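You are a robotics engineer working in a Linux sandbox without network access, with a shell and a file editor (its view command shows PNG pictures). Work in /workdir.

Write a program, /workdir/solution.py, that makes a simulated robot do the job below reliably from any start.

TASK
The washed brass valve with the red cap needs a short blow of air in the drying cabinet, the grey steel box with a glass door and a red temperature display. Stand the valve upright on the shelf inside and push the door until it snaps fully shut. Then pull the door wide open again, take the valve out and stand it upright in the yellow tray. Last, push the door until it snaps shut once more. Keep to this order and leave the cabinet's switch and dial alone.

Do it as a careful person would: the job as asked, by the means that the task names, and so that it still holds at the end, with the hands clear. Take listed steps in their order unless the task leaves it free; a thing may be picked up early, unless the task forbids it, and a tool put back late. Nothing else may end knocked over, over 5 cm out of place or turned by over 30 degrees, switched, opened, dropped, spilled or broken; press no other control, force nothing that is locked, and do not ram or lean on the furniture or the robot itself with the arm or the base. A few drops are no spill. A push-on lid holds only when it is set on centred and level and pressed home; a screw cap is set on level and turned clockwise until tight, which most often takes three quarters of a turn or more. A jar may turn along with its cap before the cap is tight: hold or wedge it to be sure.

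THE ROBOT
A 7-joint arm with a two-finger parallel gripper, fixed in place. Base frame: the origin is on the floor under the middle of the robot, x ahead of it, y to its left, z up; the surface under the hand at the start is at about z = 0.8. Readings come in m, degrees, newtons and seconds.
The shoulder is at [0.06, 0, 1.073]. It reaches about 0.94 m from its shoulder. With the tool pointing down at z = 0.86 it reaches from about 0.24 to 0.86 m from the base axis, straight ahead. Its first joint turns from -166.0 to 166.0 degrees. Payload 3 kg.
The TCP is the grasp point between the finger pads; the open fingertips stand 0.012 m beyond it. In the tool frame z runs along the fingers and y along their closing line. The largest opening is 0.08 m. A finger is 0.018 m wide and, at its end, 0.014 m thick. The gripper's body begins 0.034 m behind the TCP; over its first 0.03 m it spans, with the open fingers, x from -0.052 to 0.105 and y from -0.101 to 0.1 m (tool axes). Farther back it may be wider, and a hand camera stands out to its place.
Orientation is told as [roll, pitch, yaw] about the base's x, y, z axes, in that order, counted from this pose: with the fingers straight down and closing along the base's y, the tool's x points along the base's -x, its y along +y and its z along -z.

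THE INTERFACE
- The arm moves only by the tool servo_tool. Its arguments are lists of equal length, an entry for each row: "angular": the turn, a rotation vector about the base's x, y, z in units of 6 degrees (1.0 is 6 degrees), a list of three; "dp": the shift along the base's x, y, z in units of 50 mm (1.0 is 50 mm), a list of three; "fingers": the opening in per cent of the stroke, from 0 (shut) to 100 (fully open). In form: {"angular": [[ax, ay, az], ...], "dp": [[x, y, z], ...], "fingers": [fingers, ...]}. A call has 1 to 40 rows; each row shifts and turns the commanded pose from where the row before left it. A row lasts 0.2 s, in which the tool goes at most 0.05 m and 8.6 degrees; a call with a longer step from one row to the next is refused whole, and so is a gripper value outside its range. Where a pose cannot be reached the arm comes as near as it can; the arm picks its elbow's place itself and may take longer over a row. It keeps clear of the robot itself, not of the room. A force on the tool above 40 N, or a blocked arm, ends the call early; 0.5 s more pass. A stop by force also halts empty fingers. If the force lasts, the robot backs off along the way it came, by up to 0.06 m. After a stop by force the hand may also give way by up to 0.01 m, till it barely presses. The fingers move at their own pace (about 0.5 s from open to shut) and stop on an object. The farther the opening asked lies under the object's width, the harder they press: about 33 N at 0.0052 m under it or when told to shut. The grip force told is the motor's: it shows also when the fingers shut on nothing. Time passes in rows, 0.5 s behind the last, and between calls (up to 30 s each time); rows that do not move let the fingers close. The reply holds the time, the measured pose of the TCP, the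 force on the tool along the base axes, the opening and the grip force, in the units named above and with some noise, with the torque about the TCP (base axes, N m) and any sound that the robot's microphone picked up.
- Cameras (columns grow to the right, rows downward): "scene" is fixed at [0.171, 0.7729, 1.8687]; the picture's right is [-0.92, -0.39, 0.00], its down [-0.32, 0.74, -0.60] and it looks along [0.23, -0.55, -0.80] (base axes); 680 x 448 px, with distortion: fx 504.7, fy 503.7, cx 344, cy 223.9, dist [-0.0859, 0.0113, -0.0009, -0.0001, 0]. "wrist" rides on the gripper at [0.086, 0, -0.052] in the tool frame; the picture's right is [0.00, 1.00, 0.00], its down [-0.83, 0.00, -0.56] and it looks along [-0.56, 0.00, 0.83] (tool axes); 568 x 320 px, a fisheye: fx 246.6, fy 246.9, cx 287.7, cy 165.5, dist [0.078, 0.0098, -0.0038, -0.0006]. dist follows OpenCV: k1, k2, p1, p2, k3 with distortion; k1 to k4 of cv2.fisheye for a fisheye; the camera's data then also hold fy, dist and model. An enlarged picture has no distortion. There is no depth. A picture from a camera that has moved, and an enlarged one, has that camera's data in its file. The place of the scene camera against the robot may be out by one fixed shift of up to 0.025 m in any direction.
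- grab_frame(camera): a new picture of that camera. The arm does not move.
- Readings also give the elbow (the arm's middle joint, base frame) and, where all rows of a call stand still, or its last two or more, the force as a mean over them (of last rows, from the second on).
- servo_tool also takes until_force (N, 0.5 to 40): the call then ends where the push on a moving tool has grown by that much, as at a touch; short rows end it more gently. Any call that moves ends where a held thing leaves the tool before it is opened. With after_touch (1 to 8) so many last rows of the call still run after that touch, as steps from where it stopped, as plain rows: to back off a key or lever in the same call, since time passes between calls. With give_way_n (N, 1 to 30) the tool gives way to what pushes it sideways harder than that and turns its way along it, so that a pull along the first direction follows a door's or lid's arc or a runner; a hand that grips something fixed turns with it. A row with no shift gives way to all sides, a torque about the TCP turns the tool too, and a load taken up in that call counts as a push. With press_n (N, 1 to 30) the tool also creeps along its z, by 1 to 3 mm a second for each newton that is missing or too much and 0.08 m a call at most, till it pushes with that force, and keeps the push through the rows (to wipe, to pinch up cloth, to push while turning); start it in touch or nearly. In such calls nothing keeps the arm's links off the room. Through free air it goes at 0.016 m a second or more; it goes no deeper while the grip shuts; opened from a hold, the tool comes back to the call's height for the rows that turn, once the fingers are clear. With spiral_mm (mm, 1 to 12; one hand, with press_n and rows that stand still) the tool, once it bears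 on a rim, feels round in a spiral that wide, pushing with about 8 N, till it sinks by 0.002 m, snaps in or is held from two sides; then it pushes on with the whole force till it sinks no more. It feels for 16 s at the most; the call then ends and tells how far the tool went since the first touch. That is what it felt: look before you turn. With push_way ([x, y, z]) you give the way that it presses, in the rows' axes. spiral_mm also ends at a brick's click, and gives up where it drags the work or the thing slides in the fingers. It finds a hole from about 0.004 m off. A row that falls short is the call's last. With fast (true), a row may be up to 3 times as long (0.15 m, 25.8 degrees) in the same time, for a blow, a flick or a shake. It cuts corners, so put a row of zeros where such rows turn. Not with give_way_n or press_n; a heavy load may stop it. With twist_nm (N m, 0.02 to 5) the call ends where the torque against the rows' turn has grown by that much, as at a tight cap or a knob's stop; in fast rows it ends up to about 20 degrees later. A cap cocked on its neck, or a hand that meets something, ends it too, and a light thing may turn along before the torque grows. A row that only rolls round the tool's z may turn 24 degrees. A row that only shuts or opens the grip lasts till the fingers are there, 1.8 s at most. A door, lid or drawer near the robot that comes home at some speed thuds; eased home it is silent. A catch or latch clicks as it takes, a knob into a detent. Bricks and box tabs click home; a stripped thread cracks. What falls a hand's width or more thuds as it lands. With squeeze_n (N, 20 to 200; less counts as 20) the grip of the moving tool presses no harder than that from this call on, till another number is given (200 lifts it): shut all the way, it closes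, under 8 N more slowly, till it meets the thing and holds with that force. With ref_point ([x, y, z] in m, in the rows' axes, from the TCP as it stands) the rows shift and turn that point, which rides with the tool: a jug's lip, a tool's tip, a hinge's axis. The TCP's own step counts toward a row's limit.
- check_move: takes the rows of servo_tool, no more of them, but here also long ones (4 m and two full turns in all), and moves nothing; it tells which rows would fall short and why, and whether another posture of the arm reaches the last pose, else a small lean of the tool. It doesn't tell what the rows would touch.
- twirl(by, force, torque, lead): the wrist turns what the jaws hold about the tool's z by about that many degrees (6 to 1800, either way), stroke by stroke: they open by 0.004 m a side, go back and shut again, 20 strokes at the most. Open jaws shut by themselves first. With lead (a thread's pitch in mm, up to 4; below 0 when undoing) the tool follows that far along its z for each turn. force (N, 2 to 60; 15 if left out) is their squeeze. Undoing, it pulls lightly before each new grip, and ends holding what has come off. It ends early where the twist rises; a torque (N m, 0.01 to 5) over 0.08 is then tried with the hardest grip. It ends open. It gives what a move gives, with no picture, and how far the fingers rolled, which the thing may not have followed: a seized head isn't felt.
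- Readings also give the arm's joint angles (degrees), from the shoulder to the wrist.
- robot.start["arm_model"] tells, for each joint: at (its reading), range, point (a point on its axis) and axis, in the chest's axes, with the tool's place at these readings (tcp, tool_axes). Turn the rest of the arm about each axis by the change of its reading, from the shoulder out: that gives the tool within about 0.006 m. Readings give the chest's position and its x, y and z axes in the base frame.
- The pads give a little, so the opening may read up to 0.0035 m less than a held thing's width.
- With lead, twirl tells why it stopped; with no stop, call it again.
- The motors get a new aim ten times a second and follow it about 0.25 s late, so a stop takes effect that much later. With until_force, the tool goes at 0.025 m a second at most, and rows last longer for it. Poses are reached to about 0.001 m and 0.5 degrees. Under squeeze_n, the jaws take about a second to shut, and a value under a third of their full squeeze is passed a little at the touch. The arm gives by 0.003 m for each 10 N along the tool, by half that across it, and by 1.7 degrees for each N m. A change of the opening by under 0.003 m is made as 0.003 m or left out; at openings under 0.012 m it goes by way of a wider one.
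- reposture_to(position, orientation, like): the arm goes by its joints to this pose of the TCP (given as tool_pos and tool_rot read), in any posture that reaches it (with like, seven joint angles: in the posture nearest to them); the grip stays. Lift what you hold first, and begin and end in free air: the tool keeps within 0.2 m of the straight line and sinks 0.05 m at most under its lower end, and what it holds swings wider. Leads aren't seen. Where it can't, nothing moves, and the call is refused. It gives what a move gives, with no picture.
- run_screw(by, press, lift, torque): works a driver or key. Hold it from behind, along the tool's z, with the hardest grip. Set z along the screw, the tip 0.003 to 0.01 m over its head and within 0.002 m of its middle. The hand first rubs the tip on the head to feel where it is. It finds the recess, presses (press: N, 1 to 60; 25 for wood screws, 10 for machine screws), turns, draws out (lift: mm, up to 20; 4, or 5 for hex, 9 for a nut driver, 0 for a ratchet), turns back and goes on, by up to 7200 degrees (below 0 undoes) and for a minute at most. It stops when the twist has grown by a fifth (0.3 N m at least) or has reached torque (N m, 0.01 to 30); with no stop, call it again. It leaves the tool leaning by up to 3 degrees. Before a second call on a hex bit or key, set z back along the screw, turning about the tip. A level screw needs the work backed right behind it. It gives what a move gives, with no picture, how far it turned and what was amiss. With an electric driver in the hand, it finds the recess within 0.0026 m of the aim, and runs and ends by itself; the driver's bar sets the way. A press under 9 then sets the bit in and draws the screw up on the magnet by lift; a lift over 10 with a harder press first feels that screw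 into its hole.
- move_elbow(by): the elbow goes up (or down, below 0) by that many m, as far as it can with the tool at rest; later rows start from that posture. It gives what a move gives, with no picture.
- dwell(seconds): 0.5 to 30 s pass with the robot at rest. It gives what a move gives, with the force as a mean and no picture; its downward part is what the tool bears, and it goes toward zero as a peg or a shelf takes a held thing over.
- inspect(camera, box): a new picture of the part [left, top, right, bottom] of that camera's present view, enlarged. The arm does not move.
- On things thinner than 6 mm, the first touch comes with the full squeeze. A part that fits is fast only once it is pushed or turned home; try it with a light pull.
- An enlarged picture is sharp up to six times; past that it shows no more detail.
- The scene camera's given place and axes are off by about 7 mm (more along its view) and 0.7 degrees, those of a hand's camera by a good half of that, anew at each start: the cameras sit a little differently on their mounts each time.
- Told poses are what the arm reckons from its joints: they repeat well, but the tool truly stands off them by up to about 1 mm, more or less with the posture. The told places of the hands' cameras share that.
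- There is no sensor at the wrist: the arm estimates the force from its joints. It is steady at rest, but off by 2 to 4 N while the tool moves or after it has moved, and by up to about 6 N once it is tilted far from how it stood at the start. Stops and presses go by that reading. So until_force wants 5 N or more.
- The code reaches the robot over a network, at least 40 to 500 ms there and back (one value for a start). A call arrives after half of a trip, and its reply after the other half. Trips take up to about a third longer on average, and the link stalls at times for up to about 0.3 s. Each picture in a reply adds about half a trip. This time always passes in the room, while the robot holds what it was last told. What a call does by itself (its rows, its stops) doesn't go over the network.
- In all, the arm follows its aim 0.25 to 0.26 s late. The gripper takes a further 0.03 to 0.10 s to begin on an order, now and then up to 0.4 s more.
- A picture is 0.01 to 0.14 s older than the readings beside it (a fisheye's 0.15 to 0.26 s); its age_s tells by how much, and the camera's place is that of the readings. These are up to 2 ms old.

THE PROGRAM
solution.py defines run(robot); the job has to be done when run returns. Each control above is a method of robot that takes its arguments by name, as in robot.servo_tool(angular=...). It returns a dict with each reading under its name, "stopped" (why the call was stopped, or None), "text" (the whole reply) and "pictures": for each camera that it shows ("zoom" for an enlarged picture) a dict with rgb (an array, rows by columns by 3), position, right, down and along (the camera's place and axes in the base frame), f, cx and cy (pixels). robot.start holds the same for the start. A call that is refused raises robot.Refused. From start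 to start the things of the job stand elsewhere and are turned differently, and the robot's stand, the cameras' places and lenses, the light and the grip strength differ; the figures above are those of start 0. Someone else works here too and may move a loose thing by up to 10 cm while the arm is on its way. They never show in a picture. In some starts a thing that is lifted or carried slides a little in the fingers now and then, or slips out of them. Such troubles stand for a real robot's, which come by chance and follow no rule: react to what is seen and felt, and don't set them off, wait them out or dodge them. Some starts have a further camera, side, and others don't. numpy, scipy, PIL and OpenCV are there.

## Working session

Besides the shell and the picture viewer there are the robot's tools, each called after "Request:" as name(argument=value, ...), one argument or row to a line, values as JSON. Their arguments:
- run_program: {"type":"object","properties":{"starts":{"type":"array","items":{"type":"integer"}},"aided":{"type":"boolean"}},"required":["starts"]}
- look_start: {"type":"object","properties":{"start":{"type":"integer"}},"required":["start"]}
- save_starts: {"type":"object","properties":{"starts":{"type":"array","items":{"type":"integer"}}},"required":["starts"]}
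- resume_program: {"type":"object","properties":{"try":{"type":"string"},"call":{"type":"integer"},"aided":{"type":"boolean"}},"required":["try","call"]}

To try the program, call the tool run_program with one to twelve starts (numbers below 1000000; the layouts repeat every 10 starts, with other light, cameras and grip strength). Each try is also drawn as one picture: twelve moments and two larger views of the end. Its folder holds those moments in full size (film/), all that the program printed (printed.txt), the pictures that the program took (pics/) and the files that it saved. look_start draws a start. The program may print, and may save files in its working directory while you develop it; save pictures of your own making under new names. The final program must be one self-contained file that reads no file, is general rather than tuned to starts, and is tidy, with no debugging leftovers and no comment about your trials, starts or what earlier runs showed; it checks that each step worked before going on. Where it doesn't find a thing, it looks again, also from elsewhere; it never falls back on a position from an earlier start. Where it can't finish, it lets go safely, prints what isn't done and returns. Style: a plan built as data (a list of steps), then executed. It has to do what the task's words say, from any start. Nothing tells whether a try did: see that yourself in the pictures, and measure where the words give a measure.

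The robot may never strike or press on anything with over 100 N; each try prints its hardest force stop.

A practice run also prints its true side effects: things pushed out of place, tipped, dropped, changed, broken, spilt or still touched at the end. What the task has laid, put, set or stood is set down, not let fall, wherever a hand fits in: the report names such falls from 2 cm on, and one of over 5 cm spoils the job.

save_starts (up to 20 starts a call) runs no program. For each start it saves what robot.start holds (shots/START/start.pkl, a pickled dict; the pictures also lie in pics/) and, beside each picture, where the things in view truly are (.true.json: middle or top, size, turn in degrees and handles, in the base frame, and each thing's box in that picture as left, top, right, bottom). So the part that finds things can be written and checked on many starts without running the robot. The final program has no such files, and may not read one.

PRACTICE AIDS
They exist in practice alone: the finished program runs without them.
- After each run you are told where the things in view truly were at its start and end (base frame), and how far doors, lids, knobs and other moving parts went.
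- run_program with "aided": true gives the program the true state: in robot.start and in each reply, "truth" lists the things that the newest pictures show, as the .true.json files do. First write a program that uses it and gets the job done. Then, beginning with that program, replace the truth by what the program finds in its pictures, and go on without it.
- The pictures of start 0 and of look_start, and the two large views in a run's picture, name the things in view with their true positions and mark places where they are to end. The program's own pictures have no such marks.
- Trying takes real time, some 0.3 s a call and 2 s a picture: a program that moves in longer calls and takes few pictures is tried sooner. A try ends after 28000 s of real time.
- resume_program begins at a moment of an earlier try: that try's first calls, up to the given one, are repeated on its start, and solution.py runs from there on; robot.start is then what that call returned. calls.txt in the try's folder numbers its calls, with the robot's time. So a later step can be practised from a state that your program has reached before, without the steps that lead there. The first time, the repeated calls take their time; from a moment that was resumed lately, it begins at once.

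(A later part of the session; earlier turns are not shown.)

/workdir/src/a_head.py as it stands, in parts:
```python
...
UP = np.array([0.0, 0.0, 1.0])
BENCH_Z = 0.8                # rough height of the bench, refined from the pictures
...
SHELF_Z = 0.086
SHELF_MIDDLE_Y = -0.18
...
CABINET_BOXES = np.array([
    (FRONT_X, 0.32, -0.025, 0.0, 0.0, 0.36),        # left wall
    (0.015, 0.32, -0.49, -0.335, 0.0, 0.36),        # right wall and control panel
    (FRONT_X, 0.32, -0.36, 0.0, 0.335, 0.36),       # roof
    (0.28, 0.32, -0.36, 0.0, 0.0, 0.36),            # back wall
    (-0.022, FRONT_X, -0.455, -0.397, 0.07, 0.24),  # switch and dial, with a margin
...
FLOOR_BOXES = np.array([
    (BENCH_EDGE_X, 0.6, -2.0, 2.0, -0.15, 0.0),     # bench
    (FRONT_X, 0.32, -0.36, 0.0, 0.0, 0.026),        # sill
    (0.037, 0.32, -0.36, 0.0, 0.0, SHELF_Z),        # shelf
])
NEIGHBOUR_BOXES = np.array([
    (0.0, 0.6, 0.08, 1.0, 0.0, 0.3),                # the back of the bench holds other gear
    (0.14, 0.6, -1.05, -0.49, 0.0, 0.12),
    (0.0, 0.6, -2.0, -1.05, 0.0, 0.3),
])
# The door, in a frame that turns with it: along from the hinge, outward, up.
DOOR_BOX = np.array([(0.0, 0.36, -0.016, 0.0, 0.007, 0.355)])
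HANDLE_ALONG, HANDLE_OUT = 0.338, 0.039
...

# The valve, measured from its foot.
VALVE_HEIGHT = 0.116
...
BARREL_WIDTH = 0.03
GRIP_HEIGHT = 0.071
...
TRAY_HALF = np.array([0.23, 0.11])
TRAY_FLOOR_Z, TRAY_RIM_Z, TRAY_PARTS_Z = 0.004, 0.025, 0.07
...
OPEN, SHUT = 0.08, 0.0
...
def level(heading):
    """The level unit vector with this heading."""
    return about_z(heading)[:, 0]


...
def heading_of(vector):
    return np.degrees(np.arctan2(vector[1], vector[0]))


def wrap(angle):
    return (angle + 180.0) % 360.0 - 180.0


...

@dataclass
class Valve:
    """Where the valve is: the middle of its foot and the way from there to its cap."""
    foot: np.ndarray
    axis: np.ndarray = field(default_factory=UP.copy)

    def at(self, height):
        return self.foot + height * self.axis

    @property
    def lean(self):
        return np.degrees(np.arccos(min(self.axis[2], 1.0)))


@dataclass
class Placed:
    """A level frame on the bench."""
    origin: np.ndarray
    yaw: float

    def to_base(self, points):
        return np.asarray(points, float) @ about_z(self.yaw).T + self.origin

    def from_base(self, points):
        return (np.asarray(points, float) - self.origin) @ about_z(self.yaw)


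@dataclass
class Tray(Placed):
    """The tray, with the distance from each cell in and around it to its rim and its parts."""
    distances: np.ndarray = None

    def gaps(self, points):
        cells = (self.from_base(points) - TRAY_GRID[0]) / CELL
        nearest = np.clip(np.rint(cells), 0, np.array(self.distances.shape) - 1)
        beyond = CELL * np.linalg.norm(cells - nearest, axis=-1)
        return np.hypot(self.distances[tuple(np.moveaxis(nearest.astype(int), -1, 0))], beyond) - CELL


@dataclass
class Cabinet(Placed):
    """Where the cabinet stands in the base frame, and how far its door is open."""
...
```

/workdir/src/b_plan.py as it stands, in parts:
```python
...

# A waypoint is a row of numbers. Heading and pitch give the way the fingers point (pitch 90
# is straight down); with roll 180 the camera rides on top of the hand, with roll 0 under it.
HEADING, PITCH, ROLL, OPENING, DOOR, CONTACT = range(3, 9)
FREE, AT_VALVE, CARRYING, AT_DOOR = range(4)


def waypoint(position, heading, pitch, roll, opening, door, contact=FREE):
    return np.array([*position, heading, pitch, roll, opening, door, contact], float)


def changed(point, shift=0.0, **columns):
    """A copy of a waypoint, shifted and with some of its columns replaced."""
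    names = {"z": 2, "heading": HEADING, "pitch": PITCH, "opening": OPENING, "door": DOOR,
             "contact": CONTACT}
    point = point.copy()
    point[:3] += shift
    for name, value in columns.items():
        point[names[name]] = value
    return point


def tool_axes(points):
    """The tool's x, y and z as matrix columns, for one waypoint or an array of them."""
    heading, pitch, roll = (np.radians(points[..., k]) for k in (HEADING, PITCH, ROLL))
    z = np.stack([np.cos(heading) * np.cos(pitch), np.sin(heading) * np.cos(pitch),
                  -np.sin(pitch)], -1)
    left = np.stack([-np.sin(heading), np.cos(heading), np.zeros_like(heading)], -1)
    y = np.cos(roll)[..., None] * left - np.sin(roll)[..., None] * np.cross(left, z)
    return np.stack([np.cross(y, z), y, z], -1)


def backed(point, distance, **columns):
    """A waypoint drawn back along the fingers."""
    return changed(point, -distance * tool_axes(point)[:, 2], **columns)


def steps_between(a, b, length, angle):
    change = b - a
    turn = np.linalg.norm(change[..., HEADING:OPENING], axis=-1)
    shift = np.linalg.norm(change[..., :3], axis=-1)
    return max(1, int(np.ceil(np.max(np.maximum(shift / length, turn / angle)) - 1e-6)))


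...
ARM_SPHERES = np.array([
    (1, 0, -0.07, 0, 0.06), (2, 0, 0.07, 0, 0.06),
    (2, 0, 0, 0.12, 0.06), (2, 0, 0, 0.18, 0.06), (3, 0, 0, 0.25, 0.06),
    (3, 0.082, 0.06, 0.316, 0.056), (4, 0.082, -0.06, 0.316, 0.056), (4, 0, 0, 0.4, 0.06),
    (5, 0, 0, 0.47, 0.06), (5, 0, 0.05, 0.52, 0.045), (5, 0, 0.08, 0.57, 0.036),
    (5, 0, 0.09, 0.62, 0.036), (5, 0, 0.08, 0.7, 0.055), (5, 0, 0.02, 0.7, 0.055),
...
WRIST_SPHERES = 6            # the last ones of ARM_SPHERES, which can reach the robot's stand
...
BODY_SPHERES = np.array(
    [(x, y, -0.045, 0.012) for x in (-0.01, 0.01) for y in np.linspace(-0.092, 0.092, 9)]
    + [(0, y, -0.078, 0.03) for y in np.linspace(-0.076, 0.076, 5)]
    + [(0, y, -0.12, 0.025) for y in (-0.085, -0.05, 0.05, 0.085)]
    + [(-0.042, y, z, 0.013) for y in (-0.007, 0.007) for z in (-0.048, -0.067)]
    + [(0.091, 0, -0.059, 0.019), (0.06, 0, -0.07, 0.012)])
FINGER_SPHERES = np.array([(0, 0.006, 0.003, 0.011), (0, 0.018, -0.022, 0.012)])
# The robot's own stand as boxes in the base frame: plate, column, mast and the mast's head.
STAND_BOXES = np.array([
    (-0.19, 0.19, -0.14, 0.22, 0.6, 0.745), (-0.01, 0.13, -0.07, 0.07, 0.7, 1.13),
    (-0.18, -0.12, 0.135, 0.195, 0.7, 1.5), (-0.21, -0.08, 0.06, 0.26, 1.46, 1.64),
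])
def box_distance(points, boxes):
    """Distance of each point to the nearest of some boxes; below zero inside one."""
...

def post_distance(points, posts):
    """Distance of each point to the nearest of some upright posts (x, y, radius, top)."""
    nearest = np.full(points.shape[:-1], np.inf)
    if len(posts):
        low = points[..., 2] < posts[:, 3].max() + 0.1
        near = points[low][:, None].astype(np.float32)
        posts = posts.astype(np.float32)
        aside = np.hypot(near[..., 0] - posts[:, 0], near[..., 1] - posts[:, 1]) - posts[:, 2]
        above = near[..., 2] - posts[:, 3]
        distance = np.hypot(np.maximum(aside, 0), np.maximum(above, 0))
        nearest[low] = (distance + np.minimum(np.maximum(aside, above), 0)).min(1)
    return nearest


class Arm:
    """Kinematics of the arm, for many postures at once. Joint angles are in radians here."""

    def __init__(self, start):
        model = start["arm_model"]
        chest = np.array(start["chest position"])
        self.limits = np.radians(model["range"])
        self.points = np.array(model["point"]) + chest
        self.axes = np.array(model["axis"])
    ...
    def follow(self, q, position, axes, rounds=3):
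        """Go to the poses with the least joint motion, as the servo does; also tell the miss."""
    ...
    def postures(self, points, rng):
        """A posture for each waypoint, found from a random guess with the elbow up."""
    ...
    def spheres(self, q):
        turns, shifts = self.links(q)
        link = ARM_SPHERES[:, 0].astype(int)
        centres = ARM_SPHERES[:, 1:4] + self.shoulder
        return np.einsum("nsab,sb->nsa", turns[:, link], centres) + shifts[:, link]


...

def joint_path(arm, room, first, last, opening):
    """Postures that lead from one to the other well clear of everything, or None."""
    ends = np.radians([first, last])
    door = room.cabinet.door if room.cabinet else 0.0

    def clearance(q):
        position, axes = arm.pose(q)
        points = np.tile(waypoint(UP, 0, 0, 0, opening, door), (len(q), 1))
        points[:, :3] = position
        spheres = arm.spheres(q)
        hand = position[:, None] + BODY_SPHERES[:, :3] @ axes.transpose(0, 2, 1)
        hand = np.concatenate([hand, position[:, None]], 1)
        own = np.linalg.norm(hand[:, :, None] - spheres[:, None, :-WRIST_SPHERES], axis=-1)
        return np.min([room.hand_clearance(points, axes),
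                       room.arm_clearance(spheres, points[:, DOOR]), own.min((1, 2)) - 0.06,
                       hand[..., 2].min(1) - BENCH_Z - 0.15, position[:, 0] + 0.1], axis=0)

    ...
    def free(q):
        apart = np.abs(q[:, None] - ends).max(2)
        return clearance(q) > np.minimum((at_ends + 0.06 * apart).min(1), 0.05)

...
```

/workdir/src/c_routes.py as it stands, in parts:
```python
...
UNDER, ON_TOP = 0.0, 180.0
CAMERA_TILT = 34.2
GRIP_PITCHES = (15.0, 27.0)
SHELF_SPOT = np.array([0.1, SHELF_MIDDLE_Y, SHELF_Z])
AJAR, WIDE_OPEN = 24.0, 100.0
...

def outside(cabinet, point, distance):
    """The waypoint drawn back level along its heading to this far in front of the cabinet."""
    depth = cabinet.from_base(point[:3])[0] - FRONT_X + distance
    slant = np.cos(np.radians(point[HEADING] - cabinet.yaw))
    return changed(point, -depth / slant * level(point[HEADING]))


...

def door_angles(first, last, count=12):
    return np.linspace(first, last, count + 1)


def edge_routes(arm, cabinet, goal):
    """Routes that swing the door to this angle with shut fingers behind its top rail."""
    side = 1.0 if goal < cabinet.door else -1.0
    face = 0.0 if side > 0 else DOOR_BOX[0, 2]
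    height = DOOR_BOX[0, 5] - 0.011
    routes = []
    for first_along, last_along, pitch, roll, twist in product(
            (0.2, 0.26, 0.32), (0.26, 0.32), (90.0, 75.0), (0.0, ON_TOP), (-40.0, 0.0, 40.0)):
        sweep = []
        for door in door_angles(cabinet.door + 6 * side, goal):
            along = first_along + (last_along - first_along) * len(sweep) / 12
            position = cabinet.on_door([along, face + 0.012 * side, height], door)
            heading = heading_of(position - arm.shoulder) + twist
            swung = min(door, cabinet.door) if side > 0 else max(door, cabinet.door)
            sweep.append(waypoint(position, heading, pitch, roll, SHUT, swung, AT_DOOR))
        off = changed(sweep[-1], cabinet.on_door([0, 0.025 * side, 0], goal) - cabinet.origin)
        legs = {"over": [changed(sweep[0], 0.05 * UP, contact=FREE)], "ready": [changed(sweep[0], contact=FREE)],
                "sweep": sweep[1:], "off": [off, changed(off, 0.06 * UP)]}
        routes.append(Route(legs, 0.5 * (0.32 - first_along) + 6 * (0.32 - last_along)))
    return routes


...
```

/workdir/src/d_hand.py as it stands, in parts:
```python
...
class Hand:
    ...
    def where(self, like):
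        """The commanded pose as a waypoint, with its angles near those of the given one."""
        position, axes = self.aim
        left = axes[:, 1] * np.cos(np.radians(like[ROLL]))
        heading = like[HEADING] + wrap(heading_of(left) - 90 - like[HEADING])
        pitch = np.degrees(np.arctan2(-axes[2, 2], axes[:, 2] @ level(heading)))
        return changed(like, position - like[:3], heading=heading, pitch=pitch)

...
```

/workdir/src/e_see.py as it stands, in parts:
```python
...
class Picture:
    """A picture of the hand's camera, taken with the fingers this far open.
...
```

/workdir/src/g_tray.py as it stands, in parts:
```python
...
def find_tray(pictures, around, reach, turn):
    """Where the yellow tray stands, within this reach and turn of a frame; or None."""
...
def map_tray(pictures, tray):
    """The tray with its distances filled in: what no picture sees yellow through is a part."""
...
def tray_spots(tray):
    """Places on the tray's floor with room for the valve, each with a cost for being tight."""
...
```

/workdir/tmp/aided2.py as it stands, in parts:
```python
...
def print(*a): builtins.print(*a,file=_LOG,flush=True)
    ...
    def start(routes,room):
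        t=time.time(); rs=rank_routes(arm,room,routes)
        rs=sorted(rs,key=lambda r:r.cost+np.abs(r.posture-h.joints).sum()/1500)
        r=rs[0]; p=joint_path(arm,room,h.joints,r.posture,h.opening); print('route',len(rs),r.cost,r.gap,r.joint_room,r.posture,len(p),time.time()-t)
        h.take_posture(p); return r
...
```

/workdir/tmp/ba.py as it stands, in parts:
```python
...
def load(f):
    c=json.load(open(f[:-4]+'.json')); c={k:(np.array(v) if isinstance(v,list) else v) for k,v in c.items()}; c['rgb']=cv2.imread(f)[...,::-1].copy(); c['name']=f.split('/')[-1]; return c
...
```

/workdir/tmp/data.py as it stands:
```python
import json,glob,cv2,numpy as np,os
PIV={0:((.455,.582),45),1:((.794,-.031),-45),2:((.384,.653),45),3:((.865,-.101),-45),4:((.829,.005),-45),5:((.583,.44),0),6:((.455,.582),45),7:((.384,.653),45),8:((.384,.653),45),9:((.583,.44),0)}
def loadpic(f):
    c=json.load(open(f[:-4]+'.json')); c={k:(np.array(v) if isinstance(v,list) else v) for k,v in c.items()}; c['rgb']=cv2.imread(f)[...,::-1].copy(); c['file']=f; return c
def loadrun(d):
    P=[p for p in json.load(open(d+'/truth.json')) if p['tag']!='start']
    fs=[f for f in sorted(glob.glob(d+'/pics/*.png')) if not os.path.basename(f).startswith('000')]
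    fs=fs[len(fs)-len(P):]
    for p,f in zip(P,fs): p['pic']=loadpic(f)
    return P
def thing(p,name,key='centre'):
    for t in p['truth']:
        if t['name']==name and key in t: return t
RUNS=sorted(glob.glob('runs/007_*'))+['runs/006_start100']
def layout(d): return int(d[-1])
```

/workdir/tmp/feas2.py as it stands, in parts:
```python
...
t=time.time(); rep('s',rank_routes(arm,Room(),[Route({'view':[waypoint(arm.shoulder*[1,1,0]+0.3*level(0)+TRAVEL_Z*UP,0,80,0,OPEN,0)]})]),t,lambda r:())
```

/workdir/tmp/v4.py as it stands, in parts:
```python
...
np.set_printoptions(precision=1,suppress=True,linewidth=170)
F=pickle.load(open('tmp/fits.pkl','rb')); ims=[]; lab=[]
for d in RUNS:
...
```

```bash
cd /workdir && cat tmp/feas.py | cut -c1-330; python - <<'E'
import sys,json; sys.path.insert(0,'tmp')
from data import *
exec(open('src/a_head.py').read())
for d in RUNS:
    P=json.load(open(d+'/truth.json')); o,yaw=PIV[layout(d)]; c=Cabinet(np.array([*o,.8]),yaw)
    v=[thing(p,'relief valve') for p in P if thing(p,'relief valve')][0]; t=[thing(p,'stripped parts tray','top') for p in P if thing(p,'stripped parts tray','top')][0]
    print(d[-3:],'robot',c.from_base([.06,0,.8]).round(2),'valve',c.from_base(v['centre']).round(3),'tray',c.from_base(t['top']).round(3),wrap(t['yaw']-yaw))
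E
```

```text
import sys,pickle,time
for f in('a_head','b_plan','c_routes'): exec(open(f'src/{f}.py').read())
np.set_printoptions(precision=3,suppress=True,linewidth=170)
arm=Arm(pickle.load(open('shots/3/start.pkl','rb')))
L=[((.455,.582),45,(-.207,-.2),(-.093,-.735,293)),((.794,-.031),-45,(-.177,-.228),(-.103,-.611,-90)),((.384,.653),45,(-.206,-.204),(-.13,-.747,465)),
((.865,-.101),-45,(-.234,-.25),(-.156,-.665,93)),((.829,.005),-45,(-.165,-.19),(-.161,-.743,84)),((.583,.44),0,(-.116,-.329),(-.088,-.838,-55)),
((.455,.582),45,(-.211,-.292),(-.135,-.793,452)),((.384,.653),45,(-.168,-.052),(-.116,-.675,456)),((.384,.653),45,(-.12,-.267),(-.086,-.833,259)),((.583,.44),0,(-.212,-.134),(-.089,-.742,-111))]
def rep(n,rs,t,f):
    print('  ',n,len(rs),'%.1fs'%(time.time()-t),*(('cost %.2f gap %.3f jr %.0f'%(rs[0].cost,rs[0].gap,rs[0].joint_room),f(rs[0]),rs[0].posture.round()) if rs else ['NONE']))
if __name__=='__main__':
  for i,(o,yaw,v,tr) in enumerate(L):
    c=Cabinet(np.array([*o,0.8]),yaw,100.); foot=c.to_base([*v,0]); print(i)
    room=Room(c,np.array([[*foot[:2],0.02,0.916]]))
    t=time.time(); rep('in',rank_routes(arm,room,carry_routes(arm,c,foot,[(c.to_base(SHELF_SPOT),0)])),t,lambda r:(r['grip'][0][3:5]-[yaw,0],r['down'][0][3]-yaw))
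    room=Room(c)
    t=time.time(); rep('push',rank_routes(arm,room,edge_routes(arm,c,0)),t,lambda r:(r['sweep'][0][3:6],np.linalg.norm(r['sweep'][0][:2]-o).round(2),np.linalg.norm(r['sweep'][-1][:2]-o).round(2)))
    c.door=0
    t=time.time(); rep('pull',rank_routes(arm,room,handle_routes(c,AJAR)),t,lambda r:(r['grip'][0][3:6]-[yaw,0,0],r['release'][0][3]-yaw+AJAR))
    c.door=AJAR; t=time.time(); rep("open",rank_routes(arm,room,edge_routes(arm,c,100)),t,lambda r:(r["sweep"][0][3:6]))
    c.door=100
    tg=[(c.to_base(np.array([tr[0],tr[1],0.004])+a*level(tr[2])+b*level(tr[2]+90)),0) for a,b in((0.13,0.04),(0.13,-0.04),(0.06,0))]
    t=time.time(); rep('out',rank_routes(arm,room,carry_routes(arm,c,c.to_base(SHELF_SPOT),tg)),t,lambda r:(r['grip'][0][3:5]-[yaw,0],r['down'][0][3]-yaw,r['down'][0][:2]))
101 robot [-0.54 -0.5   0.  ] valve [-0.177 -0.228  0.045] tray [-0.103 -0.611  0.004] -90.0
102 robot [-0.69 -0.23  0.  ] valve [-0.206 -0.204  0.045] tray [-0.13  -0.747  0.004] 105.0
103 robot [-0.64 -0.5   0.  ] valve [-0.234 -0.25   0.045] tray [-0.156 -0.665  0.004] 93.0
104 robot [-0.54 -0.55  0.  ] valve [-0.165 -0.19   0.045] tray [-0.161 -0.743  0.004] 84.0
105 robot [-0.52 -0.44  0.  ] valve [-0.116 -0.329  0.045] tray [-0.088 -0.838  0.004] -55.0
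106 robot [-0.69 -0.13  0.  ] valve [-0.211 -0.292  0.045] tray [-0.135 -0.793  0.004] 92.0
107 robot [-0.69 -0.23  0.  ] valve [-0.168 -0.052  0.045] tray [-0.116 -0.675  0.004] 96.0
108 robot [-0.69 -0.23  0.  ] valve [-0.12  -0.267  0.045] tray [-0.086 -0.833  0.004] -101.0
109 robot [-0.52 -0.44  0.  ] valve [-0.212 -0.134  0.045] tray [-0.089 -0.742  0.004] -111.0
110 robot [-0.69 -0.13  0.  ] valve [-0.207 -0.2    0.045] tray [-0.093 -0.735  0.004] -67.0
100 robot [-0.69 -0.13  0.  ] valve [-0.207 -0.2    0.045] tray [-0.093 -0.735  0.004] -67.0
```

```bash
cd /workdir && python - <<'E'
s=open('src/b_plan.py').read()
a=s.index('# A waypoint is a row'); b=s.index('def tool_axes')
s=s[:a]+'''# A waypoint is a row of numbers. Heading and pitch give the way the fingers point (pitch 90
# is straight down); with roll 180 the camera rides on top of the hand, with roll 0 under it.
# A valve in the hand is held at the height HELD, and is upright when the pitch equals SLANT.
HEADING, PITCH, ROLL, OPENING, DOOR, CONTACT, SLANT, HELD = range(3, 11)
FREE, AT_DOOR, AT_VALVE, CARRYING = range(4)


def waypoint(position, heading, pitch, roll, opening, door, contact=FREE):
    return np.array([*position, heading, pitch, roll, opening, door, contact, 0.0, 0.0], float)


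def changed(point, shift=0.0, **columns):
    """A copy of a waypoint, shifted and with some of its columns replaced."""
    names = {"z": 2, "heading": HEADING, "pitch": PITCH, "opening": OPENING, "contact": CONTACT,
             "slant": SLANT, "held": HELD}
    point = point.copy()
    point[:3] += shift
    for name, value in columns.items():
        point[names[name]] = value
    return point


def held_axis(points):
    """The way from the held valve's foot to its cap, for one waypoint or an array of them."""
    heading, lean = np.radians(points[..., HEADING]), np.radians(points[..., PITCH] - points[..., SLANT])
    return np.stack([np.cos(heading) * np.sin(lean), np.sin(heading) * np.sin(lean), np.cos(lean)], -1)


'''+s[b:]
a=s.index('def post_distance'); b=s.index('class Arm')
s=s[:a]+s[b:]
a=s.index('@dataclass\nclass Room'); b=s.index('def joint_path')
s=s[:a]+'''@dataclass
class Room:
    """What the arm has to keep clear of. Till the cabinet is found, that is all but high air."""
    cabinet: Cabinet = None
    tray: Tray = None
    valve: Valve = None

    def gaps(self, points, door, leaf=True):
        """Distance of points [route, sphere] to the things that stand on the bench."""
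        if self.cabinet is None:
            aside = np.hypot(points[..., 0] - 0.06, points[..., 1])
            return np.maximum(points[..., 2] - (BENCH_Z + 0.38), 0.3 - aside)
        local = self.cabinet.from_base(points)
        c, s = np.cos(np.radians(door))[:, None], np.sin(np.radians(door))[:, None]
        x, y, z = local[..., 0], local[..., 1], local[..., 2]
        on_door = np.stack([-s * x - c * y, s * y - c * x, z], -1)
        to_door = np.where(np.reshape(leaf, (-1, 1)), box_distance(on_door, DOOR_BOXES), np.inf)
        gap = np.minimum(box_distance(local, np.r_[CABINET_BOXES, NEIGHBOUR_BOXES]), to_door)
        return gap if self.tray is None else np.minimum(gap, self.tray.gaps(points))

    def floor_gaps(self, points):
        if self.cabinet is None:
            return np.inf
        return box_distance(self.cabinet.from_base(points), FLOOR_BOXES)

    def valve_gaps(self, points, contact):
        """Distance of points [route, sphere] to the valve, as long as it is not in the hand."""
        if self.valve is None:
            return np.full(points.shape[:-1], np.inf)
        heights = np.clip((points - self.valve.foot) @ self.valve.axis, 0.012, 0.104)
        gap = np.linalg.norm(points - self.valve.at(heights[..., None]), axis=-1) - 0.018
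        return np.where(contact[:, None] < AT_VALVE, gap, np.inf)

    def hand_clearance(self, points, axes):
        """The least gap between the things and the hand, with what it carries.

        Gaps that are known closely, such as that from the fingers to the bench, count for more.
        """
        door, contact = points[:, DOOR], points[:, CONTACT]
        body = points[:, None, :3] + BODY_SPHERES[:, :3] @ axes.transpose(0, 2, 1)
        spread = (FINGER_SPHERES[:, 1] + points[:, OPENING, None] / 2) * FINGER_SPHERES[:, 0]
        fingers = (points[:, None, :3] + spread[..., None] * axes[:, None, :, 1]
                   + FINGER_SPHERES[:, 2, None] * axes[:, None, :, 2])
        body_size, finger_size = BODY_SPHERES[:, 3], FINGER_SPHERES[:, 3]
        at_door = contact == AT_DOOR
        gaps = [np.minimum(self.gaps(body, door), self.floor_gaps(body)) - body_size,
                box_distance(body, STAND_BOXES) - body_size - 0.02,
                2.5 * (self.valve_gaps(body, contact) - body_size),
                self.gaps(fingers, door, ~at_door) - finger_size + 0.015 * at_door[:, None],
                4 * (self.floor_gaps(fingers) - finger_size) + 0 * spread,
                2.5 * (self.valve_gaps(fingers, contact) - finger_size)]
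        if (contact == CARRYING).any():
            along = np.array([0.02, 0.058, 0.096]) - points[:, HELD, None]
            load = points[:, None, :3] + along[..., None] * held_axis(points)[:, None]
            gap = np.minimum(self.gaps(load, door), self.floor_gaps(load)) - 0.021
            gaps.append(np.where(contact[:, None] == CARRYING, 1.5 * gap, np.inf))
        return np.concatenate(gaps, 1).min(1)

    def arm_clearance(self, spheres, points):
        """The least gap between the arm's links and the things or the robot's stand."""
        links, wrist = spheres[:, 2:], spheres[:, -WRIST_SPHERES:]
        gap = np.minimum(self.gaps(links, points[:, DOOR]), self.floor_gaps(links))
        gap = np.minimum(gap, self.valve_gaps(links, points[:, CONTACT]))
        gap = np.minimum(gap, box_distance(links, STAND_BOXES[2:]) - 0.015) - ARM_SPHERES[2:, 4]
        stand = box_distance(wrist, STAND_BOXES) - ARM_SPHERES[-WRIST_SPHERES:, 4] - 0.015
        return np.minimum(gap.min(1), stand.min(1))


@dataclass
class Route:
    """Named legs, each a list of waypoints, and the posture to begin them in, if one is set."""
    legs: dict
    cost: float = 0.0
    posture: np.ndarray = None
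    score: float = 0.0

    def __getitem__(self, name):
        return self.legs[name]

    def points(self):
        return np.array([point for leg in self.legs.values() for point in leg])


LEAST_GAP, LEAST_JOINT_ROOM = 0.004, 4.0


def crowding(gap):
    return np.exp(-np.minimum(gap, 0.2) / 0.012)


def rank_routes(arm, room, routes, most=250, tries=4000):
    """Those of the routes that can be driven, best first. All must have as many waypoints.

    A route without a posture to begin in is tried in several, and may come back more than once.
    """
    if not routes:
        return []
    corners = np.array([route.points() for route in routes]).transpose(1, 0, 2)
    path = [corners[0]]
    for a, b in zip(corners, corners[1:]):
        count = steps_between(a, b, 0.03, 10.0)
        for share in np.arange(1, count + 1) / count:
            path.append(a + share * (b - a))
            path[-1][:, CONTACT] = b[:, CONTACT]

    rng = np.random.default_rng(0)
    alive = np.arange(len(routes))
    hand_gaps = np.zeros((len(routes), len(path)))
    for k in rng.permutation(len(path)):
        points = path[k][alive]
        axes = tool_axes(points)
        hand_gaps[alive, k] = room.hand_clearance(points, axes)
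        reach = np.linalg.norm(points[:, :3] - 0.207 * axes[:, :, 2] - arm.shoulder, axis=1)
        alive = alive[(hand_gaps[alive, k] > LEAST_GAP) & (reach > 0.17) & (reach < 0.805)]
        if not len(alive):
            return []
    own = np.array([route.cost for route in routes])

    if routes[0].posture is None:
        promise = own[alive] + crowding(hand_gaps[alive]).max(1)
        alive = alive[np.argsort(promise + rng.random(len(alive)))[:most]]
        alive = np.repeat(alive, tries // len(alive))
        q, _ = arm.postures(path[0][alive], rng)
    else:
        q = np.radians([routes[k].posture for k in alive])
    first, _ = arm.follow(q, path[0][alive, :3], tool_axes(path[0][alive]))
    q = first
    tally = np.tile([np.inf, np.inf, 0.0, 0.0], (len(alive), 1))   # gap, joint room, strain, jump
    for k, points in enumerate(path):
        points = points[alive]
        before = q
        q, miss = arm.follow(q, points[:, :3], tool_axes(points), 2)
        gap = np.minimum(room.arm_clearance(arm.spheres(q), points), hand_gaps[alive, k])
        joint_room = arm.joint_room(q)
        tally[:, :2] = np.minimum(tally[:, :2], np.c_[gap, joint_room])
        tally[:, 2] += crowding(gap) + np.exp(-np.maximum(joint_room, 0) / 12)
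        tally[:, 3] = np.maximum(tally[:, 3], np.abs(q - before).max(1))
        good = (miss < 0.002) & (gap > LEAST_GAP) & (joint_room > LEAST_JOINT_ROOM)
        alive, q, first, tally = alive[good], q[good], first[good], tally[good]
        if not len(alive):
            return []
    gap, joint_room, strain, jump = tally.T
    scores = (own[alive] + 1.5 * crowding(gap) + np.exp(-joint_room / 12) + 2 * strain / len(path)
              + np.maximum(jump - 0.25, 0))
    out = [Route(routes[alive[k]].legs, own[alive[k]], np.degrees(first[k]), scores[k])
            for k in np.argsort(scores)]
    for r, k in zip(out, np.argsort(scores)): r.gap, r.joint_room = gap[k], joint_room[k]  # DEV
    return out


'''+s[b:]
s=s.replace("room.arm_clearance(spheres, points[:, DOOR]), own","room.arm_clearance(spheres, points), own").replace(".min(1), 0.05)",".min(1), 0.04)")
s=s.replace("FINGER_SPHERES = np.array([(0, 0.006, 0.003, 0.011), (0, 0.018, -0.022, 0.012)])",
"# Spheres on the fingers: side, distance from the pad's face, z and radius.\nFINGER_SPHERES = np.array([(side, *sphere) for side in (-1, 1)\n                           for sphere in ((0.006, 0.003, 0.011), (0.018, -0.022, 0.012))])")
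s=s.replace("            return np.inf\n","            return np.full(points.shape[:-1], np.inf)\n").replace(" + 0 * spread,",",")
open('src/b_plan.py','w').write(s)

s=open('src/a_head.py').read()
a=s.index('DOOR_BOX ='); b=s.index('# The valve, measured')
s=s[:a]+'''DOOR_INSIDE, DOOR_TOP = -0.016, 0.355
HANDLE_ALONG, HANDLE_OUT = 0.338, 0.039
DOOR_BOXES = np.array([
    (0.0, 0.36, DOOR_INSIDE, 0.0, 0.007, DOOR_TOP),
    (0.332, 0.344, 0.0, 0.044, 0.12, 0.24),         # handle
])

'''+s[b:]
open('src/a_head.py','w').write(s)

s=open('src/c_routes.py').read()
a=s.index('def outside'); b=s.index('def door_angles')
s=s[:a]+'''def surface_at(room, place):
    """The name and height of what a thing at this place rests on."""
    x, y, z = room.cabinet.from_base(place)
    if x > 0.037 and -0.36 < y < 0 and z > SHELF_Z - 0.015:
        return "shelf", room.cabinet.origin[2] + SHELF_Z
    if room.tray is not None and (np.abs(room.tray.from_base(place)[:2]) < TRAY_HALF).all():
        return "tray", room.cabinet.origin[2] + TRAY_FLOOR_Z
    return "bench", room.cabinet.origin[2]


def lane(room, margin):
    """Places on the open strip of bench that leads along the cabinet's front to the tray."""
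    places = room.cabinet.to_base([(LANE_X, y, 0) for y in np.arange(-0.14, -0.7, -0.02)])
    if room.tray is None:
        return places[:12]
    return places[:max(1, np.logical_and.accumulate(room.tray.gaps(places) > margin).sum())]


def perched(point, z, **columns):
    """The waypoint at the height that puts the lowest part of the held valve at this z."""
    point = changed(point, **columns)
    rise = held_axis(point)[2]
    below = max(point[HELD] * rise, (point[HELD] - VALVE_HEIGHT) * rise)
    return changed(point, z=z + below + 0.02 * np.sqrt(1 - min(rise ** 2, 1)))


def stand_off(room, point, distance):
    """The hand drawn back along its fingers, and from there out of the cabinet or else up."""
    back = backed(point, distance)
    x, y, _ = room.cabinet.from_base(back[:3])
    if x > -0.05 and -0.36 < y < 0:
        return back, changed(back, (-0.06 - x) * level(room.cabinet.yaw))
    return back, changed(back, 0.08 * UP)


def way_to_lane(room, grip, hop, travel):
    """Four waypoints that lift the valve and bring it to the lane, at the height of travel.

    In and next to the tray it goes up by the hop first.
    """
    bench = room.cabinet.origin[2]
    upright = held_axis(grip)[2] > 0.98
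    places = lane(room, 0.075 if upright else 0.13)
    onward = (places[np.argmin(np.linalg.norm(places - grip[:3], axis=1))] - grip[:3]) * [1, 1, 0]
    lifted = changed(grip, (CLEARANCE if upright else 0.012) * UP)
    if room.tray is not None and room.tray.gaps(grip[:3] * [1, 1, 0] + bench * UP) < 0.11:
        free = changed(grip, z=max(perched(grip, bench + hop)[2], grip[2] + CLEARANCE))
    else:
        free = changed(grip, CLEARANCE * UP + onward * min(1, 0.06 / (np.linalg.norm(onward) + 1e-6)))
    gate = changed(grip, onward, z=free[2], contact=CARRYING)
    return [lifted, free, gate, perched(gate, bench + travel)]


def grips(room, slants=(), pitches=(), heights=(GRIP_HEIGHT,)):
    """Routes that come to the valve with the fingers on either side of its body."""
    valve, routes = room.valve, []
    upright = valve.lean < 1
    first = room.cabinet.yaw if upright else heading_of(valve.axis)
    for heading in first + np.arange(-180.0, 180, 12 if upright else 20):
        askew = abs(valve.axis @ level(heading + 90))
        lean = np.degrees(np.arctan2(valve.axis @ level(heading), valve.axis[2]))
        openings = (OPEN,) if upright or askew > 0.1 else (OPEN, 0.056)
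        for pitch, held, opening in product([*pitches, *(lean + np.array(slants))], heights, openings):
            if askew < 0.7 and 10 < pitch < 122:
                point = waypoint(valve.at(held), heading, pitch, ON_TOP, opening, room.cabinet.door)
                grip = backed(point, 0.003, slant=pitch - lean, held=held)
                ready, view = stand_off(room, grip, 0.06 if upright else 0.04)
                cost = 1.5 * askew + 8 * abs(held - 0.05) + 10 * (OPEN - opening)
                routes.append(Route({"view": [view], "ready": [ready], "grip": [grip]}, cost))
    return routes


def release_legs(room, down):
    """The legs that bring the valve down to where this waypoint holds it, and leave it there."""
    release = changed(down, opening=OPEN)
    return {"over": [changed(down, CLEARANCE * UP)], "down": [down], "release": [release],
            "back": list(stand_off(room, release, 0.06 if held_axis(down)[2] > 0.9 else 0.04))}


def setting_at(room, place, heading, slant, held, lean=0.0):
    """The waypoint that holds the valve at rest at this place, standing or lying."""
    point = waypoint(place, heading, slant + lean, ON_TOP, BARREL_WIDTH, room.cabinet.door, AT_VALVE)
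    return perched(point, place[2], slant=slant, held=held)


def carry_route(room, pick, down, cost, hop, travel):
    """The route of a grip, carried on along the lane to set the valve down."""
    grip = changed(pick["grip"][0], opening=BARREL_WIDTH, contact=AT_VALVE)
    down = changed(down, heading=grip[HEADING] + wrap(down[HEADING] - grip[HEADING]))
    out, back_in = way_to_lane(room, grip, hop, travel), way_to_lane(room, down, hop, travel)
    along = [perched(point, room.cabinet.origin[2] + travel)
             for point in np.linspace(out[3], back_in[3], 5)[1:]]
    legs = {**pick.legs, "lift": out[:1], "carry": out[1:] + along,
            "near": [back_in[2], changed(back_in[1], contact=CARRYING)], **release_legs(room, down)}
    cost += pick.cost + abs(down[HEADING] - grip[HEADING]) / 600 + 3 * hop + 6 * travel
    return Route(legs, cost, pick.posture)


def some_of_the_best(routes, count):
    """A choice of ranked routes that favours the good ones but keeps some variety."""
    luck = np.random.default_rng(3).exponential(0.3, len(routes))
    return [routes[k] for k in np.argsort([route.score for route in routes] - luck)[:count]]


def carry_routes(arm, room, picks, settings):
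    """Ranked routes that join the grips to the settings, a function of a grip's waypoint."""
    pairs = [(pick, *setting) for pick in picks for setting in settings(pick["grip"][0])]
    rng = np.random.default_rng(4)
    routes = [carry_route(room, *pairs[k], *CARRY_HEIGHTS[rng.integers(len(CARRY_HEIGHTS))])
              for k in rng.permutation(len(pairs))[:1500]]
    return rank_routes(arm, room, routes)


def standing_routes(arm, room, spots):
    """Ranked routes that stand the valve on one of the spots, given as (place, cost)."""
    picks = some_of_the_best(rank_routes(arm, room, grips(room, GRIP_SLANTS)), 150)
    if not picks:
        return []
    headings = room.cabinet.yaw + np.arange(-180.0, 180, 12)
    ends = [Route(release_legs(room, setting_at(room, place, heading, slant, GRIP_HEIGHT)), cost)
            for (place, cost), heading, slant in product(spots, headings, GRIP_SLANTS)]
    ends = {id(end.legs): end for end in reversed(rank_routes(arm, room, ends))}
    ends = some_of_the_best(list(ends.values()), 60)
    return carry_routes(arm, room, picks, lambda grip: [
        (end["down"][0], end.cost) for end in ends if abs(end["down"][0][SLANT] - grip[SLANT]) < 1])


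def laying_routes(arm, room):
    """Ranked routes that take the fallen valve as they can and lay it down on the open lane."""
    picks = grips(room, pitches=(42.0, 52.0, 64.0, 78.0, 90.0, 105.0), heights=(0.02, 0.045, 0.071))
    picks = some_of_the_best(rank_routes(arm, room, picks), 150)
    places = lane(room, 0.16)[4:13:4]

    def settings(grip):
        lean = 90.0 if grip[PITCH] > grip[SLANT] else -90.0
        return [(setting_at(room, place, room.cabinet.yaw + way + 90 - lean, grip[SLANT], grip[HELD], lean), cost)
                for place in places for way, cost in LYING_WAYS]

    return carry_routes(arm, room, picks, settings)


'''+s[b:]
s=s.replace('''GRIP_PITCHES = (15.0, 27.0)
SHELF_SPOT = np.array([0.1, SHELF_MIDDLE_Y, SHELF_Z])''','''GRIP_SLANTS = (15.0, 27.0)
SHELF_SPOT = np.array([0.09, SHELF_MIDDLE_Y, SHELF_Z])
LANE_X = -0.125
CLEARANCE = 0.022
# How high the valve's foot may go over the bench: into the tray, and along the lane.
CARRY_HEIGHTS = ((0.047, CLEARANCE), (0.095, CLEARANCE), (0.095, 0.095))
LYING_WAYS = [(way, 0.0) for way in (-90.0, -135.0, 180.0, 135.0, 90.0)]''')
s=s.replace("DOOR_BOX[0, 2]","DOOR_INSIDE").replace("DOOR_BOX[0, 5]","DOOR_TOP")
open('src/c_routes.py','w').write(s)
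E
cat > tmp/scene.py <<'E'
import sys,pickle,time; sys.path.insert(0,'tmp')
from data import *
DEBUG=[]
for f in('a_head','b_plan','c_routes','e_see','f_valve','g_tray'): exec(open(f'src/{f}.py').read())
np.set_printoptions(precision=3,suppress=True,linewidth=170)
arm=Arm(pickle.load(open('shots/3/start.pkl','rb')))
def scenes():
    if not os.path.exists('tmp/scenes.pkl'):
        F=pickle.load(open('tmp/fits.pkl','rb')); S={}
        for d in RUNS[:10]:
            P=loadrun(d); c=Cabinet(*F[d][:2],100); G=[Picture(p['pic'],p['width'],F[d][2]) for p in P]; tags=[p['tag'] for p in P]
            V=[G[k] for k in ((3,5,tags.index('tray')) if 'tray' in tags else (1,3,5))]
            T=map_tray(V,find_tray(V,Placed(c.to_base([-0.12,-0.45,0]),c.yaw+90),0.6,90))
            v=[thing(p,'relief valve') for p in P if thing(p,'relief valve')][0]
            S[layout(d)]=(c.origin,c.yaw,T.origin,T.yaw,T.distances,np.array(v['centre'])-0.045*UP)
        pickle.dump(S,open('tmp/scenes.pkl','wb'))
    return {k:Room(Cabinet(s[0],s[1],100.),Tray(*s[2:5]),Valve(s[5])) for k,s in sorted(pickle.load(open('tmp/scenes.pkl','rb')).items())}
def rep(n,rs,t,f):
    print('  ',n,len(rs),'%.1fs'%(time.time()-t),*(('score %.2f gap %.3f jr %.0f'%(rs[0].score,rs[0].gap,rs[0].joint_room),f(rs[0]),rs[0].posture.round()) if rs else ['NONE']),flush=True)
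def desc(c): return lambda r:'grip h%.0f p%.0f held %.3f | down h%.0f at %s | travel %.3f hop %.3f'%(wrap(r['grip'][0][3]-c.yaw),r['grip'][0][4],r['grip'][0][HELD],wrap(r['down'][0][3]-c.yaw),c.from_base(r['down'][0][:3]),r['carry'][-1][2]-.871,r['near'][-1][2]-.871)
E
cat > tmp/feas3.py <<'E'
exec(open('tmp/scene.py').read())
for k,room in scenes().items():
    c=room.cabinet; print(k)
    t=time.time(); rep('in',standing_routes(arm,room,[(c.to_base(SHELF_SPOT),0)]),t,desc(c))
    room.valve=Valve(c.to_base(SHELF_SPOT))
    t=time.time(); rep('out',standing_routes(arm,room,tray_spots(room.tray)),t,desc(c))
E
python tmp/feas3.py
```

```text
0
   in 122 1.6s score 1.48 gap 0.017 jr 14 grip h72 p27 held 0.071 | down h12 at [ 0.09  -0.18   0.157] | travel 0.021 hop 0.107 [-101.  -27.  106.  129.   76.  100.   33.]
   out 0 1.0s NONE
1
   in 382 1.9s score 0.87 gap 0.028 jr 33 grip h-36 p15 held 0.071 | down h-12 at [ 0.09  -0.18   0.157] | travel 0.020 hop 0.106 [ 64.  11. -41. 140. -65.  80. -33.]
   out 10 2.7s score 2.04 gap 0.009 jr 19 grip h0 p27 held 0.071 | down h-48 at [-0.06  -0.745  0.075] | travel 0.020 hop 0.093 [ -45.    7.   39.  135. -114.   41.  -43.]
2
   in 50 1.5s score 2.34 gap 0.004 jr 14 grip h72 p15 held 0.071 | down h24 at [ 0.09  -0.18   0.157] | travel 0.020 hop 0.106 [ 13.   9.   5. 138.  74.  81.  33.]
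   out 255 3.2s score 2.05 gap 0.009 jr 17 grip h-12 p27 held 0.071 | down h-84 at [-0.193 -0.668  0.075] | travel 0.020 hop 0.093 [  19.   15.   34.  124. -135.   29.  -41.]
3
   in 240 1.8s score 0.80 gap 0.028 jr 43 grip h-48 p15 held 0.071 | down h-12 at [ 0.09  -0.18   0.157] | travel 0.021 hop 0.107 [ 19.  15.  -2. 130. -65.  89. -33.]
   out 797 3.7s score 1.49 gap 0.020 jr 13 grip h-12 p27 held 0.071 | down h-36 at [-0.204 -0.536  0.075] | travel 0.021 hop 0.046 [ 48.  39. -67. 117. -74.  14. -53.]
4
   in 346 2.0s score 0.79 gap 0.028 jr 39 grip h-24 p15 held 0.071 | down h-12 at [ 0.09  -0.18   0.157] | travel 0.022 hop 0.108 [ 33.  13.  -6. 133. -76.  80. -35.]
   out 589 3.2s score 1.73 gap 0.018 jr 18 grip h-12 p27 held 0.071 | down h-84 at [-0.205 -0.558  0.075] | travel 0.022 hop 0.047 [ 12.  13. -10. 125. -90.  49. -48.]
5
   in 330 1.8s score 1.08 gap 0.028 jr 22 grip h-60 p15 held 0.071 | down h-12 at [ 0.09  -0.18   0.157] | travel 0.020 hop 0.106 [ 52.   6.  -2. 142. -65.  87. -30.]
   out 114 2.8s score 2.14 gap 0.008 jr 16 grip h-12 p27 held 0.071 | down h-60 at [ 0.008 -0.903  0.075] | travel 0.020 hop 0.045 [ -15.    2.   55.  141. -103.   47.  -43.]
6
   in 123 1.6s score 1.50 gap 0.027 jr 11 grip h60 p15 held 0.071 | down h12 at [ 0.09  -0.18   0.157] | travel 0.022 hop 0.108 [-13.  17.  11. 127.  66.  85.  35.]
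   out 518 3.1s score 1.57 gap 0.017 jr 14 grip h12 p27 held 0.071 | down h36 at [-0.191 -0.629  0.075] | travel 0.022 hop 0.047 [ 93.  20. -55. 126. 136.  33.  47.]
7
   in 64 1.6s score 2.28 gap 0.018 jr 8 grip h72 p27 held 0.071 | down h12 at [ 0.09  -0.18   0.157] | travel 0.094 hop 0.107 [113.   8. -69. 139.  90.  65.  43.]
   out 421 3.2s score 1.65 gap 0.016 jr 16 grip h-12 p27 held 0.071 | down h-48 at [-0.178 -0.508  0.075] | travel 0.021 hop 0.046 [  15.   16.   37.  125. -135.   29.  -41.]
8
   in 92 1.5s score 1.30 gap 0.021 jr 16 grip h-48 p27 held 0.071 | down h-12 at [ 0.09  -0.18   0.157] | travel 0.019 hop 0.105 [ -6.   5.  64. 140. -97.  56. -43.]
   out 127 2.7s score 2.80 gap 0.010 jr 17 grip h-12 p27 held 0.071 | down h-60 at [-0.165 -0.879  0.075] | travel 0.019 hop 0.092 [  11.   18.   41.  124. -134.   31.  -44.]
9
   in 71 1.7s score 1.07 gap 0.028 jr 20 grip h-12 p15 held 0.071 | down h-12 at [ 0.09  -0.18   0.157] | travel 0.020 hop 0.106 [ 99.  -3. -21. 154. -83.  78. -29.]
   out 21 2.8s score 2.47 gap 0.005 jr 19 grip h-12 p27 held 0.071 | down h-72 at [-0.087 -0.88   0.075] | travel 0.020 hop 0.093 [  36.    1.    3.  141. -103.   46.  -42.]
```

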